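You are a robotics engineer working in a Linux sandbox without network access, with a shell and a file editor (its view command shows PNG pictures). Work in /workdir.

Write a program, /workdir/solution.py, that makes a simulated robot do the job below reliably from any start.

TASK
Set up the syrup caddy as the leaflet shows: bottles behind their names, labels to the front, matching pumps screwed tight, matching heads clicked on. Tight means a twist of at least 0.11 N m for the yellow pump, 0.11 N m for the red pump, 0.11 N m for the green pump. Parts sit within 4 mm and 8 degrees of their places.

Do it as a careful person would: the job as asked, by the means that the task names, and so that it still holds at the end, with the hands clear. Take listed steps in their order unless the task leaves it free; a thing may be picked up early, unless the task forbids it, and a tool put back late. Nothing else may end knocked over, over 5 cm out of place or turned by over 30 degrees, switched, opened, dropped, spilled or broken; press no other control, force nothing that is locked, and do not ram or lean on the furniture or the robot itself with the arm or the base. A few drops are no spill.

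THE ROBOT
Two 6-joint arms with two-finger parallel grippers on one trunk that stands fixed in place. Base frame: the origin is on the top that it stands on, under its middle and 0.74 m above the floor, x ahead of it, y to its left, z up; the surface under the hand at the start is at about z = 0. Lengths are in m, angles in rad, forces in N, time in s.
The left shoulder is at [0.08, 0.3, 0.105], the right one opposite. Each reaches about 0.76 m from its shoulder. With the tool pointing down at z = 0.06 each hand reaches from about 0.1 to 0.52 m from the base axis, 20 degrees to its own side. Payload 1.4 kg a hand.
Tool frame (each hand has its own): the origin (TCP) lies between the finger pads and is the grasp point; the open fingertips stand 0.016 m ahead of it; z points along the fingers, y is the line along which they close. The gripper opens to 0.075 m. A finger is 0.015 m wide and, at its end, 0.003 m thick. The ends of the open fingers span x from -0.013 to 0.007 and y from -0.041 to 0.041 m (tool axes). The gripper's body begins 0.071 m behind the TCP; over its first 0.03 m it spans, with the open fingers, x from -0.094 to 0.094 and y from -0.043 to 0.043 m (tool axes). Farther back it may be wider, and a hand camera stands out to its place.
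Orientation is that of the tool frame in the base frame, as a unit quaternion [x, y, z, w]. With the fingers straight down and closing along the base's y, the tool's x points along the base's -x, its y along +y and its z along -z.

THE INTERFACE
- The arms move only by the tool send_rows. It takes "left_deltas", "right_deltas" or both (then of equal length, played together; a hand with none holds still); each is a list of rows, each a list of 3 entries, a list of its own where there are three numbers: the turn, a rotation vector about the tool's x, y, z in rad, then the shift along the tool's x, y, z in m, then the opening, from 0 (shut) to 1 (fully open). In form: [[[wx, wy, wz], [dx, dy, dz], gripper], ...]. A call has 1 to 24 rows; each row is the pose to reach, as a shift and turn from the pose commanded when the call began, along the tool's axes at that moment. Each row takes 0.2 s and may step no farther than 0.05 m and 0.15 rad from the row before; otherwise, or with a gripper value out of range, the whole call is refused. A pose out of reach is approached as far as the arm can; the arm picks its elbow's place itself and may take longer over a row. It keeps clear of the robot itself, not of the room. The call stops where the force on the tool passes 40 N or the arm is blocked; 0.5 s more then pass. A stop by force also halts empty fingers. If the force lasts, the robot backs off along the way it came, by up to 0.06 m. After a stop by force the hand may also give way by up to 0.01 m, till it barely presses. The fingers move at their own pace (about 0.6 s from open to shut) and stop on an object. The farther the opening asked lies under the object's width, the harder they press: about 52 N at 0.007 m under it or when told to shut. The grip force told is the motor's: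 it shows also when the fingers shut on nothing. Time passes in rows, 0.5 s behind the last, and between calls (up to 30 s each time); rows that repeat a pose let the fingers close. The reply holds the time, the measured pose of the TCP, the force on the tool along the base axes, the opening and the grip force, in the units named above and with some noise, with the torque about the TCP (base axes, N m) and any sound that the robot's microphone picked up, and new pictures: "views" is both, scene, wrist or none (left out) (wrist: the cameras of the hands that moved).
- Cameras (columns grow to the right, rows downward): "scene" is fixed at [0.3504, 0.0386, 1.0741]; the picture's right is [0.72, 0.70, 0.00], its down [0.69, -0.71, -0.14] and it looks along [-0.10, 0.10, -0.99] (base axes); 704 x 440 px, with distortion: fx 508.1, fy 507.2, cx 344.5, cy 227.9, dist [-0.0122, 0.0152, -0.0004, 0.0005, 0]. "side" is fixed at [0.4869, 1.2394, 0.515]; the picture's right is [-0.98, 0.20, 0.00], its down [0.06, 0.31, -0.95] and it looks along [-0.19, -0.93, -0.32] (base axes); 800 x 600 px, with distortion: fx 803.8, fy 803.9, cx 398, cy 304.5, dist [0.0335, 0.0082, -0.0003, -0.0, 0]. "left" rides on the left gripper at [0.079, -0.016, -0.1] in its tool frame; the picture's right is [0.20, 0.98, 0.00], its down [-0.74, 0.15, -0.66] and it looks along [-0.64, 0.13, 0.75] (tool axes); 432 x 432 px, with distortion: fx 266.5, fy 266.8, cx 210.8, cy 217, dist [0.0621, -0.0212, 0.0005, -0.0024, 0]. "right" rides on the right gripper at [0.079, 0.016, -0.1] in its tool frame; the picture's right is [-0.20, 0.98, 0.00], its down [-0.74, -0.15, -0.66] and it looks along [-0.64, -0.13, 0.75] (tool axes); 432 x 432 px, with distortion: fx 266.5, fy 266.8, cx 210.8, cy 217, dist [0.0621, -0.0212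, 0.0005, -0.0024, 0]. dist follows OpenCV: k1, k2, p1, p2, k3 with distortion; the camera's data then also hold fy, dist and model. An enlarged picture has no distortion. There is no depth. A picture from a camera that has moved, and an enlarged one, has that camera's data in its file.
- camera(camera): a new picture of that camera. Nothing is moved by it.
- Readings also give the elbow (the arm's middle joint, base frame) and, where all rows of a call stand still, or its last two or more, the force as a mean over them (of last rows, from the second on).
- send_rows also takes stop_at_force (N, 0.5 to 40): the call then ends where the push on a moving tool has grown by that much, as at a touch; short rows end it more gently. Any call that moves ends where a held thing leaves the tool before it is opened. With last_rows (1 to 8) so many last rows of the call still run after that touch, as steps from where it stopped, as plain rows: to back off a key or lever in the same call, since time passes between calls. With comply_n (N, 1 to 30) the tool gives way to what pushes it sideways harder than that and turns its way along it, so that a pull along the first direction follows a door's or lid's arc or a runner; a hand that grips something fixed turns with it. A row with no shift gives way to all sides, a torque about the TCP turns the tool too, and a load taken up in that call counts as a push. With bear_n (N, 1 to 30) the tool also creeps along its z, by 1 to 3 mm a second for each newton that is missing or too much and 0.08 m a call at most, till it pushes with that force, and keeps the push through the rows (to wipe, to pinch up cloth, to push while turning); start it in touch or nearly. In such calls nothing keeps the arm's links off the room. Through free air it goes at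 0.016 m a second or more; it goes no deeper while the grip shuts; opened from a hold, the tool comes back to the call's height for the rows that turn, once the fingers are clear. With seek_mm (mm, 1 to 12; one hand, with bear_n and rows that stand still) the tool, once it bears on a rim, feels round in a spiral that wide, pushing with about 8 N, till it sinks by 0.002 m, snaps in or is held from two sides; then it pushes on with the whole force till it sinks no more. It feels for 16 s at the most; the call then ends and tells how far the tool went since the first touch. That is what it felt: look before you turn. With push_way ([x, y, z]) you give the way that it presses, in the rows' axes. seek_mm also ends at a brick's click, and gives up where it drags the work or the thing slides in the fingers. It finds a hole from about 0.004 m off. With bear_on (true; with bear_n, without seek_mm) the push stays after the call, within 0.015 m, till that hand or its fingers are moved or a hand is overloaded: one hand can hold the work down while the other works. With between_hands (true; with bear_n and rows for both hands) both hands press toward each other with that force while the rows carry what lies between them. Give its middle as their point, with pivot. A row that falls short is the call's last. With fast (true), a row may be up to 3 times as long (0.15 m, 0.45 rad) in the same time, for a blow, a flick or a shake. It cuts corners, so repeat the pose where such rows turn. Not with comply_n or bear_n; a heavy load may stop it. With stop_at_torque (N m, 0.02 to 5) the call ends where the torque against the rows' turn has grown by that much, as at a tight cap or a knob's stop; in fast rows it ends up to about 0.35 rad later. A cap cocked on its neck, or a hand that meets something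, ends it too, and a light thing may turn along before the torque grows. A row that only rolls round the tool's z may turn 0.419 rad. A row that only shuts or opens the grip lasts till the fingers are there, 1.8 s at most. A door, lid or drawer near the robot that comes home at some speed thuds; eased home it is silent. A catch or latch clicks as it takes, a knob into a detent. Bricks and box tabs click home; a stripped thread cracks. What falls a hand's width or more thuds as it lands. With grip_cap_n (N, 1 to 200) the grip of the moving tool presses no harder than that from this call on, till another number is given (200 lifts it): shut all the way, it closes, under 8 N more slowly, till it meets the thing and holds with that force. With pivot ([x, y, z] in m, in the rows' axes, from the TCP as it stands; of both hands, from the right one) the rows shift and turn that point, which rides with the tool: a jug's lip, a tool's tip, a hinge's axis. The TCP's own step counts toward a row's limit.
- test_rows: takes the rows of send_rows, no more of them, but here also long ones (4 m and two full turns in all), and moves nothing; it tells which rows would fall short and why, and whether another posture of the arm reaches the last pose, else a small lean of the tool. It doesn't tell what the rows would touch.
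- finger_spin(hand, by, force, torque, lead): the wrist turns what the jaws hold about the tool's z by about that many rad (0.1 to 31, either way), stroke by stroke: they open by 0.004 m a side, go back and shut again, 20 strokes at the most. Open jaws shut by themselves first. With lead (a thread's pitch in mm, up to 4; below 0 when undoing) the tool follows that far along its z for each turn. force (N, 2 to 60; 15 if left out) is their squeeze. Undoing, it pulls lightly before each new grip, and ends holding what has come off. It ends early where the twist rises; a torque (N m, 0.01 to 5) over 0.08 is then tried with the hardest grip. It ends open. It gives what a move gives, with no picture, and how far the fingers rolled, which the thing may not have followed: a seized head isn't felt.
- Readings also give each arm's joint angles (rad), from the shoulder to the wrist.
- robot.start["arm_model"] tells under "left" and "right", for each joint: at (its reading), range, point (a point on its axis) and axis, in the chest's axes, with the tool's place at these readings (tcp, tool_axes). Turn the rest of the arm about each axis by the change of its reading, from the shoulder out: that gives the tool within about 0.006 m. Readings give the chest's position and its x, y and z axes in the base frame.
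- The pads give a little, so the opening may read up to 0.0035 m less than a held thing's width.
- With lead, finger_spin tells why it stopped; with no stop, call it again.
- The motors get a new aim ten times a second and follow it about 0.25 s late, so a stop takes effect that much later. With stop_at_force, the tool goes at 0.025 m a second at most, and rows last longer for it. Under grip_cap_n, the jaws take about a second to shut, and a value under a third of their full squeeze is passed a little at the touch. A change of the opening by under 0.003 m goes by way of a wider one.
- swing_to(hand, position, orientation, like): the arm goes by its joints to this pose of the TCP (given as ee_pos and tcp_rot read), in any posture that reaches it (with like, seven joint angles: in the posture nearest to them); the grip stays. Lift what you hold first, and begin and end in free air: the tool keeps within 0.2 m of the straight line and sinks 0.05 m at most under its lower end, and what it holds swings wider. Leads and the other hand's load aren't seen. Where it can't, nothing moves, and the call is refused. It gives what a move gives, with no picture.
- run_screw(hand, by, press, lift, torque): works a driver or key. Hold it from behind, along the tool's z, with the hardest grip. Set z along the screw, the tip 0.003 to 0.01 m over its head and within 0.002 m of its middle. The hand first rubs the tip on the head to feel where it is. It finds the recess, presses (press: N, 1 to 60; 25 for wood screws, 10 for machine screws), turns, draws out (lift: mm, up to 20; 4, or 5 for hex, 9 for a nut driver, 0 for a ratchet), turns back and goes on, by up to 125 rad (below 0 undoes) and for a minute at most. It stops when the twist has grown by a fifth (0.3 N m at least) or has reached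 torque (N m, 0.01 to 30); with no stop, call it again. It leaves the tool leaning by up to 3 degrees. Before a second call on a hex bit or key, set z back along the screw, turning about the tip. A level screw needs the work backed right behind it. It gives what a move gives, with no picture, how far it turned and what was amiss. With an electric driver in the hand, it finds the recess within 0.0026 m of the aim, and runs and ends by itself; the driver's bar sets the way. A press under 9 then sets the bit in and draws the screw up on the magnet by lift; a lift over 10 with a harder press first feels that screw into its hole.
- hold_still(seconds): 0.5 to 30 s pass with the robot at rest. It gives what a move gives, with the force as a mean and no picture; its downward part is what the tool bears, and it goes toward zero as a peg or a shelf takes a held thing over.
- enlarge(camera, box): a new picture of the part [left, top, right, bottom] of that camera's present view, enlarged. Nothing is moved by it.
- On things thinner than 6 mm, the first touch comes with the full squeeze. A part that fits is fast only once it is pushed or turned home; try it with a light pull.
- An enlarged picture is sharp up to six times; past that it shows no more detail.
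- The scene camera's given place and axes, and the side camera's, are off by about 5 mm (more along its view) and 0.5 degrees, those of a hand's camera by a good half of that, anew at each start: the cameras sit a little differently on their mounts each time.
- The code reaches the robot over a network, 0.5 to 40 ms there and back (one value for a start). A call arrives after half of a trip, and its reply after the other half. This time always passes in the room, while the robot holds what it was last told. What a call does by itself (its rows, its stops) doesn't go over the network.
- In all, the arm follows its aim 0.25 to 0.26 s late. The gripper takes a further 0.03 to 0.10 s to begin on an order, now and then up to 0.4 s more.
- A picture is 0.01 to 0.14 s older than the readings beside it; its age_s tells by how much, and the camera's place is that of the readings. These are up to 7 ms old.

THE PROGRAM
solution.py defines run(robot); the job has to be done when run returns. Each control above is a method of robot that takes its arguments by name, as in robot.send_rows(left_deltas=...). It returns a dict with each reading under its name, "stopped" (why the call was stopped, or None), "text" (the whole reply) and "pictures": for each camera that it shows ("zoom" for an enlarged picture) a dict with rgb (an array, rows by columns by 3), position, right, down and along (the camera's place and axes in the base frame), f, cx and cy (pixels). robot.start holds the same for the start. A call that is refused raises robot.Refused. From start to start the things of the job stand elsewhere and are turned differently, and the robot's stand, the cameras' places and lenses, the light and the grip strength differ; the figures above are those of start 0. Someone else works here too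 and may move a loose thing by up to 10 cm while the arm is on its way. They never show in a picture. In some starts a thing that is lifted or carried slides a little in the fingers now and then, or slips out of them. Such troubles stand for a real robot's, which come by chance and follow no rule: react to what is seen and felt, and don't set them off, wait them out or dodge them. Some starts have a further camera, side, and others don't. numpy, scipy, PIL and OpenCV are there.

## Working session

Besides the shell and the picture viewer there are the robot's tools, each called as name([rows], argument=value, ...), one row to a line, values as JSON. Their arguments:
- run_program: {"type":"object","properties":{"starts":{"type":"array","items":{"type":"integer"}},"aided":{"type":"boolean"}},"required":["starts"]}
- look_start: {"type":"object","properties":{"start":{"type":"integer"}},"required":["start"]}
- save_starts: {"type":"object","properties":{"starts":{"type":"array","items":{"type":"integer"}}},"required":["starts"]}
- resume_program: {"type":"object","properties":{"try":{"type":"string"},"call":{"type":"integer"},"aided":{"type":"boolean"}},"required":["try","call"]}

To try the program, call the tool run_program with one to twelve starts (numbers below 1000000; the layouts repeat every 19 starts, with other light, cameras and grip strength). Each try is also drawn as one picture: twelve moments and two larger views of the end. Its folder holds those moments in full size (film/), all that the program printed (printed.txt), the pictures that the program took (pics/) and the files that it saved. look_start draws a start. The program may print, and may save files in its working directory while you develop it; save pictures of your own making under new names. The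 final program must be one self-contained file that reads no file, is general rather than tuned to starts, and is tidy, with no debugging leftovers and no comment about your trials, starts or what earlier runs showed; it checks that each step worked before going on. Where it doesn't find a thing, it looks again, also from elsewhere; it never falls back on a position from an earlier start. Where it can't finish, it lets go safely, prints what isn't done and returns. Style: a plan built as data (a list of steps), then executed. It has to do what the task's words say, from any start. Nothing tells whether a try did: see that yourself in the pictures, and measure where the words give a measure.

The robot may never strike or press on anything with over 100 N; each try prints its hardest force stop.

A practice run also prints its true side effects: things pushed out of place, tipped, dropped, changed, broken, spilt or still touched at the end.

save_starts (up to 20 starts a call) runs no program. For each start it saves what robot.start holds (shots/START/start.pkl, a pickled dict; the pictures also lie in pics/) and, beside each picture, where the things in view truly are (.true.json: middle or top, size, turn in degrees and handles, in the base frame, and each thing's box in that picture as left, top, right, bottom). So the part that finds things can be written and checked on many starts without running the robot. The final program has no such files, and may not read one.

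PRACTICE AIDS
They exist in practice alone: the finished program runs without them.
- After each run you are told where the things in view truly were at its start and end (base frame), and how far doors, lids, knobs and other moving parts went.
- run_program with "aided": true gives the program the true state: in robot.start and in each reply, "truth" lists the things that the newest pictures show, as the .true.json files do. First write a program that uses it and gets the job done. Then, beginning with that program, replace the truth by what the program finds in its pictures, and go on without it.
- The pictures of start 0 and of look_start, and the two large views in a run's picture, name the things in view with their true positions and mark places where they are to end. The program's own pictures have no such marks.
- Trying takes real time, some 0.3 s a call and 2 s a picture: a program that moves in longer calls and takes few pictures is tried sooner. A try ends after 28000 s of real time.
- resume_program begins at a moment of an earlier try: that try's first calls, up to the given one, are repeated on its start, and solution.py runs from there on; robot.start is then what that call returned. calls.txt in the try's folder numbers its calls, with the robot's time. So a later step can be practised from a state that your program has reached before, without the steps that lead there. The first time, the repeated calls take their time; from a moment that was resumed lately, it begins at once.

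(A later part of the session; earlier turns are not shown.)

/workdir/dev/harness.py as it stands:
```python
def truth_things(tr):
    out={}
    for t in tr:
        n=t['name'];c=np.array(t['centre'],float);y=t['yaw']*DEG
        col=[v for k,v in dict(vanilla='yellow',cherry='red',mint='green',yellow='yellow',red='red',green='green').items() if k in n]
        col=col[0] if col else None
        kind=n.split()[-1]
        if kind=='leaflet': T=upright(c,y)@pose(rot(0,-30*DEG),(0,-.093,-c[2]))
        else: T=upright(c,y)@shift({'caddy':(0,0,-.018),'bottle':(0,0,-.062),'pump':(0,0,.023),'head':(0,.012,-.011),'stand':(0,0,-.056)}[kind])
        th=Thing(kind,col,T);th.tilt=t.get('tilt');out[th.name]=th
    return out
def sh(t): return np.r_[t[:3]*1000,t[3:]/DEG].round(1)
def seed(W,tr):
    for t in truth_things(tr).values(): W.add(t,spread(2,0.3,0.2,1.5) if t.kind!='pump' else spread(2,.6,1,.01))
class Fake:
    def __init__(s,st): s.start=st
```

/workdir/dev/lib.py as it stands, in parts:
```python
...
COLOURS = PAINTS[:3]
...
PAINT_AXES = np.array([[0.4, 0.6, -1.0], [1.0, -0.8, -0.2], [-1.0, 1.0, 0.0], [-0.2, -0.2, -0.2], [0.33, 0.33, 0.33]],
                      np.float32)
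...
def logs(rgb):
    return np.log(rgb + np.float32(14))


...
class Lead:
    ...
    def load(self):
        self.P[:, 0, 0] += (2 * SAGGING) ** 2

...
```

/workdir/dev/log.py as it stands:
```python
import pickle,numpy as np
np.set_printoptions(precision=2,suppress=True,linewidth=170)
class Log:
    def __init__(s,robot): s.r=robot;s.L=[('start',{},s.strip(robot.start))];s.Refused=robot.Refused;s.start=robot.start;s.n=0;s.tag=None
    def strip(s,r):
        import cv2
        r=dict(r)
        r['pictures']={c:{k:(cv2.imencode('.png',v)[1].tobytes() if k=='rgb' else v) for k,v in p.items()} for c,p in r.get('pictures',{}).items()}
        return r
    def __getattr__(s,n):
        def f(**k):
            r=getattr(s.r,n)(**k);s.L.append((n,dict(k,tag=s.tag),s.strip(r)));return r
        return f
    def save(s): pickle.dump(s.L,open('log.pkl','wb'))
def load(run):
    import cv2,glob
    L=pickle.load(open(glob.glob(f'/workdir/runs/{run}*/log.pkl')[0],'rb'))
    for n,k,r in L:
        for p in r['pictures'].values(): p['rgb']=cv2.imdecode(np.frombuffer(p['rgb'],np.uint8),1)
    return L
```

View /workdir/dev/m.png

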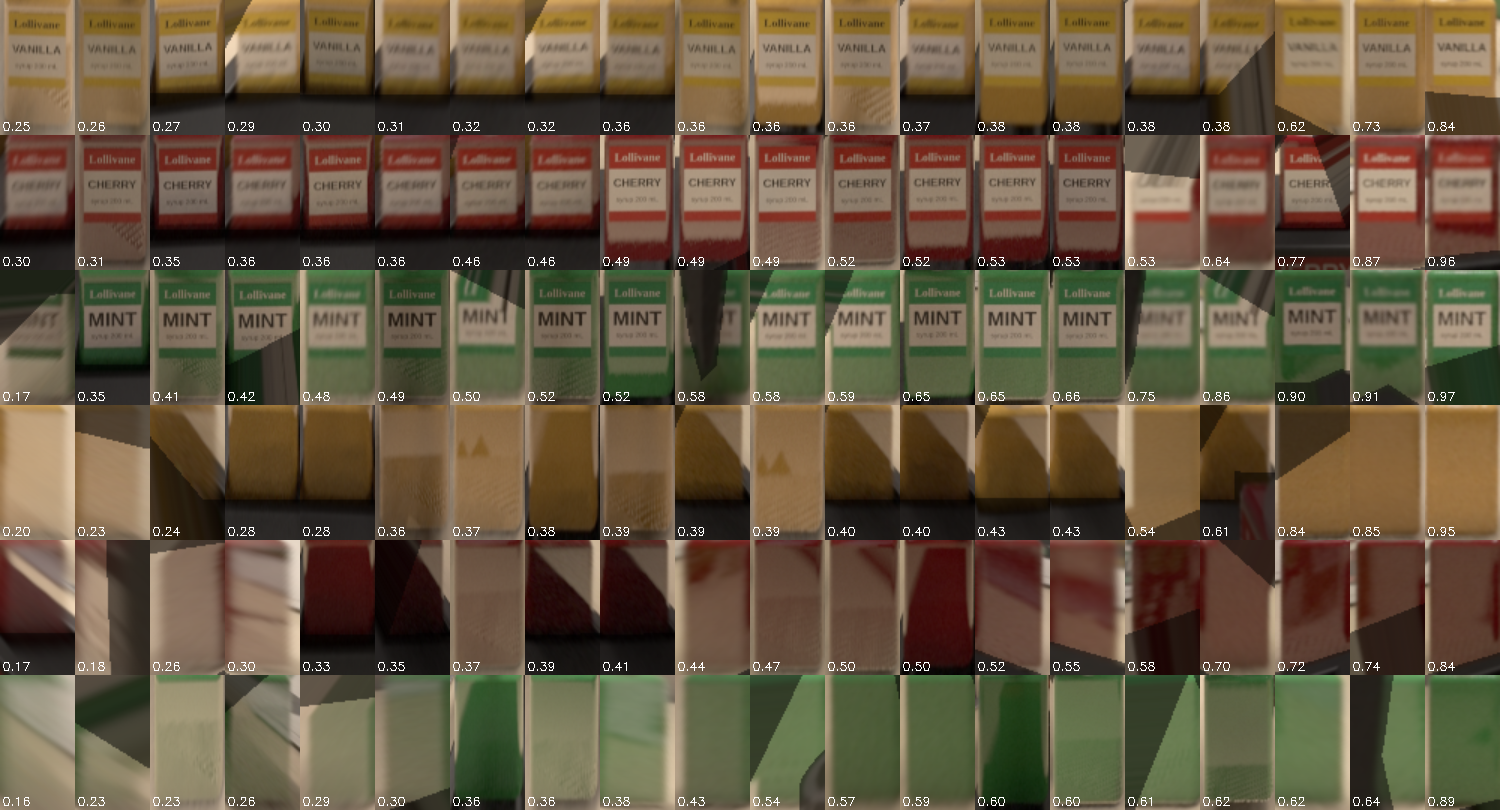

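```bash
cd /workdir/dev; cat > t.py <<'EOF'
import pickle,glob,numpy as np,cv2
from lib import *
F=sum([pickle.load(open(f,'rb')) for f in glob.glob('/tmp/faces_*.pkl')],[])
for col in COLOURS:
    S=[f for f in F if f['col']==col and f['vis'][16:58,10:40].mean()>.9]
    T=np.array([np.median((logs(f['im'])@PAINT_AXES[COLOURS.index(col)])[:,10:40],1) for f in S]);lab=np.array([f['k']==0 for f in S])
    m=np.median(T[lab],0);print(col,' '.join('%d:%.2f'%(89-i,m[i]) for i in list(range(17,28))+list(range(46,60))))
    z=lambda a,b,s:T[:,90-b+s:90-a+s].mean(1)
    sc=np.max([np.minimum(z(69,72,s)-z(61,65,s),z(35,38,s)-z(41,45,s)) for s in range(-3,4)],0)
    print(' label',np.sort(sc[lab])[:6].round(2),np.median(sc[lab]).round(2),'blank',np.sort(sc[~lab])[-6:].round(2),lab.sum(),(~lab).sum())
EOF
python3 t.py
```

```text
yellow 72:1.12 71:1.11 70:1.15 69:1.14 68:1.04 67:0.74 66:0.44 65:0.33 64:0.29 63:0.28 62:0.27 43:0.27 42:0.28 41:0.29 40:0.33 39:0.47 38:0.71 37:0.95 36:1.01 35:1.12 34:1.05 33:0.99 32:0.93 31:0.89 30:0.83
 label [0.54 0.54 0.59 0.62 0.64 0.69] 0.76 blank [-0.    0.    0.01  0.01  0.02  0.14] 27 23
red 72:0.59 71:0.91 70:1.16 69:1.19 68:1.13 67:0.83 66:0.36 65:0.22 64:0.21 63:0.20 62:0.20 43:0.20 42:0.20 41:0.20 40:0.21 39:0.30 38:0.60 37:1.03 36:1.16 35:1.15 34:1.13 33:1.04 32:0.91 31:0.71 30:0.56
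 label [0.6  0.73 0.74 0.74 0.77 0.77] 0.93 blank [0.   0.01 0.03 0.04 0.04 0.05] 32 24
green 72:0.10 71:0.32 70:0.52 69:0.55 68:0.51 67:0.21 66:-0.05 65:-0.13 64:-0.15 63:-0.16 62:-0.16 43:-0.16 42:-0.16 41:-0.16 40:-0.14 39:-0.07 38:0.08 37:0.39 36:0.52 35:0.54 34:0.53 33:0.50 32:0.43 31:0.30 30:0.19
 label [0.34 0.39 0.44 0.51 0.6  0.61] 0.68 blank [0.01 0.01 0.01 0.02 0.02 0.03] 22 28
```

```bash
cd /workdir/dev; cat p1.py; cat build.py; python3 - <<'EOF'
from log import load
import numpy as np
L=load('007_start0')
for i,(n,k,r) in enumerate(L[:14]):
    for c,p in r['pictures'].items():
        if c in('scene','zoom'): print(i,n,k.get('box'),c,p['rgb'].shape,{a:np.round(b,4).tolist() for a,b in p.items() if a in('f','cx','cy','fy','right','along','position')})
print(L[i][2].keys())
EOF
```

```text
import sys,pickle,time,copy;sys.path.insert(0,'dev')
from lib import *
from lay import layout
exec(open('dev/harness.py').read())
np.set_printoptions(precision=2,suppress=True,linewidth=170)
f=lambda m:'---------' if m is None else '%s%3.0f/%3.1f'%(m.arm.hand[0],np.arcsin((m.grasp[:3,2]@np.cross(m.grasp[:3,1],UP)))/DEG,m.cost)
for k in map(int,sys.argv[1:]) if sys.argv[1:] else range(19):
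    W=World(Fake(pickle.load(open(f'shots/{k}/start.pkl','rb'))));seed(W,layout(k).values());t0=time.time()
    for a in W.arms: a.q=np.array([1.2*a.side,-.5,1.5,1.3,0,0]);a.correct(0)
    C=W.things['caddy'].at;s=''
    for kind,z in(('bottle',.009),('pump',.009+.116),('head',.009+.11+.036)):
        H=HANDLING[kind];s+=' |'
        for i,c in enumerate(COLOURS):
            t=W.things[f'{c} {kind}'];goal=C@shift((i-1)*.09,0,z)
            a=(W,t,spun(t.at) if kind=='pump' else t.at[None],spun(goal) if kind=='pump' else goal[None],H.lift,H.drop)
            m=direct_move(*a)
            if m is None:
                m=detour(*a);s+=' ['+f(m)+']'
                if m: m=direct_move(W,t,m.target[None],*a[3:])
            if kind=='head' or s[-1]==']' or m is None: s+=' '+f(m)
            t.local=goal if kind!='pump' else raised(goal,-.006)
    print('%2d'%k,s,'%.0fs'%(time.time()-t0))
import glob,sys
def source(upto='99'):
    return ''.join(open(f).read() for f in sorted(glob.glob('/workdir/dev/src/*.py')) if f.split('/')[-1][:2]<=upto)
if __name__=='__main__':
    s=source()
    open('/workdir/dev/lib.py','w').write(s)
    for f in sys.argv[1:]: s+='\n'+open('/workdir/dev/'+f).read()
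    open('/workdir/solution.py','w').write(s)
0 start None scene (440, 704, 3) {'position': [0.3504, 0.0386, 1.0741], 'right': [0.7175, 0.6965, 0.0], 'along': [-0.0952, 0.0981, -0.9906], 'f': 508.1, 'cx': 344.5, 'cy': 227.9, 'fy': 507.2}
7 camera None scene (440, 704, 3) {'position': [0.3504, 0.0386, 1.0741], 'right': [0.7175, 0.6965, 0.0], 'along': [-0.0952, 0.0981, -0.9906], 'f': 508.1, 'cx': 344.5, 'cy': 227.9, 'fy': 507.2}
8 enlarge [np.float64(389.37235792597227), np.float64(194.46944028997362), np.float64(506.70569125930564), np.float64(267.80277362330696)] zoom (442, 704, 3) {'position': [0.3504, 0.0386, 1.0741], 'right': [0.7175, 0.6965, 0.0], 'along': [-0.0952, 0.0981, -0.9906], 'f': 3045.0, 'cx': -268.9, 'cy': 200.9}
9 enlarge [np.float64(317.1470412021642), np.float64(282.933665138362), np.float64(434.48037453549756), np.float64(356.2669984716954)] zoom (442, 704, 3) {'position': [0.3504, 0.0386, 1.0741], 'right': [0.7175, 0.6965, 0.0], 'along': [-0.0952, 0.0981, -0.9906], 'f': 3044.4, 'cx': 164.3, 'cy': -330.3}
10 enlarge [np.float64(410.47387870859677), np.float64(238.56835047047988), np.float64(527.8072120419301), np.float64(311.9016838038132)] zoom (442, 704, 3) {'position': [0.3504, 0.0386, 1.0741], 'right': [0.7175, 0.6965, 0.0], 'along': [-0.0952, 0.0981, -0.9906], 'f': 3045.0, 'cx': -395.8, 'cy': -64.1}
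11 enlarge [np.float64(196.15275979535133), np.float64(189.1189170181102), np.float64(313.4860931286847), np.float64(262.4522503514435)] zoom (442, 704, 3) {'position': [0.3504, 0.0386, 1.0741], 'right': [0.7175, 0.6965, 0.0], 'along': [-0.0952, 0.0981, -0.9906], 'f': 3045.0, 'cx': 889.7, 'cy': 233.4}
12 enlarge [np.float64(172.27257118634944), np.float64(244.10595762980861), np.float64(289.6059045196828), np.float64(317.43929096314196)] zoom (442, 704, 3) {'position': [0.3504, 0.0386, 1.0741], 'right': [0.7175, 0.6965, 0.0], 'along': [-0.0952, 0.0981, -0.9906], 'f': 3040.7, 'cx': 1032.7, 'cy': -96.9}
13 enlarge [np.float64(124.5792319643717), np.float64(206.41053101110253), np.float64(241.91256529770502), np.float64(279.74386434443585)] zoom (442, 704, 3) {'position': [0.3504, 0.0386, 1.0741], 'right': [0.7175, 0.6965, 0.0], 'along': [-0.0952, 0.0981, -0.9906], 'f': 3036.4, 'cx': 1317.3, 'cy': 129.5}
dict_keys(['stopped', 'text', '5.98 times; it has an f, cx and cy of its own', 'truth', 'pictures'])
```

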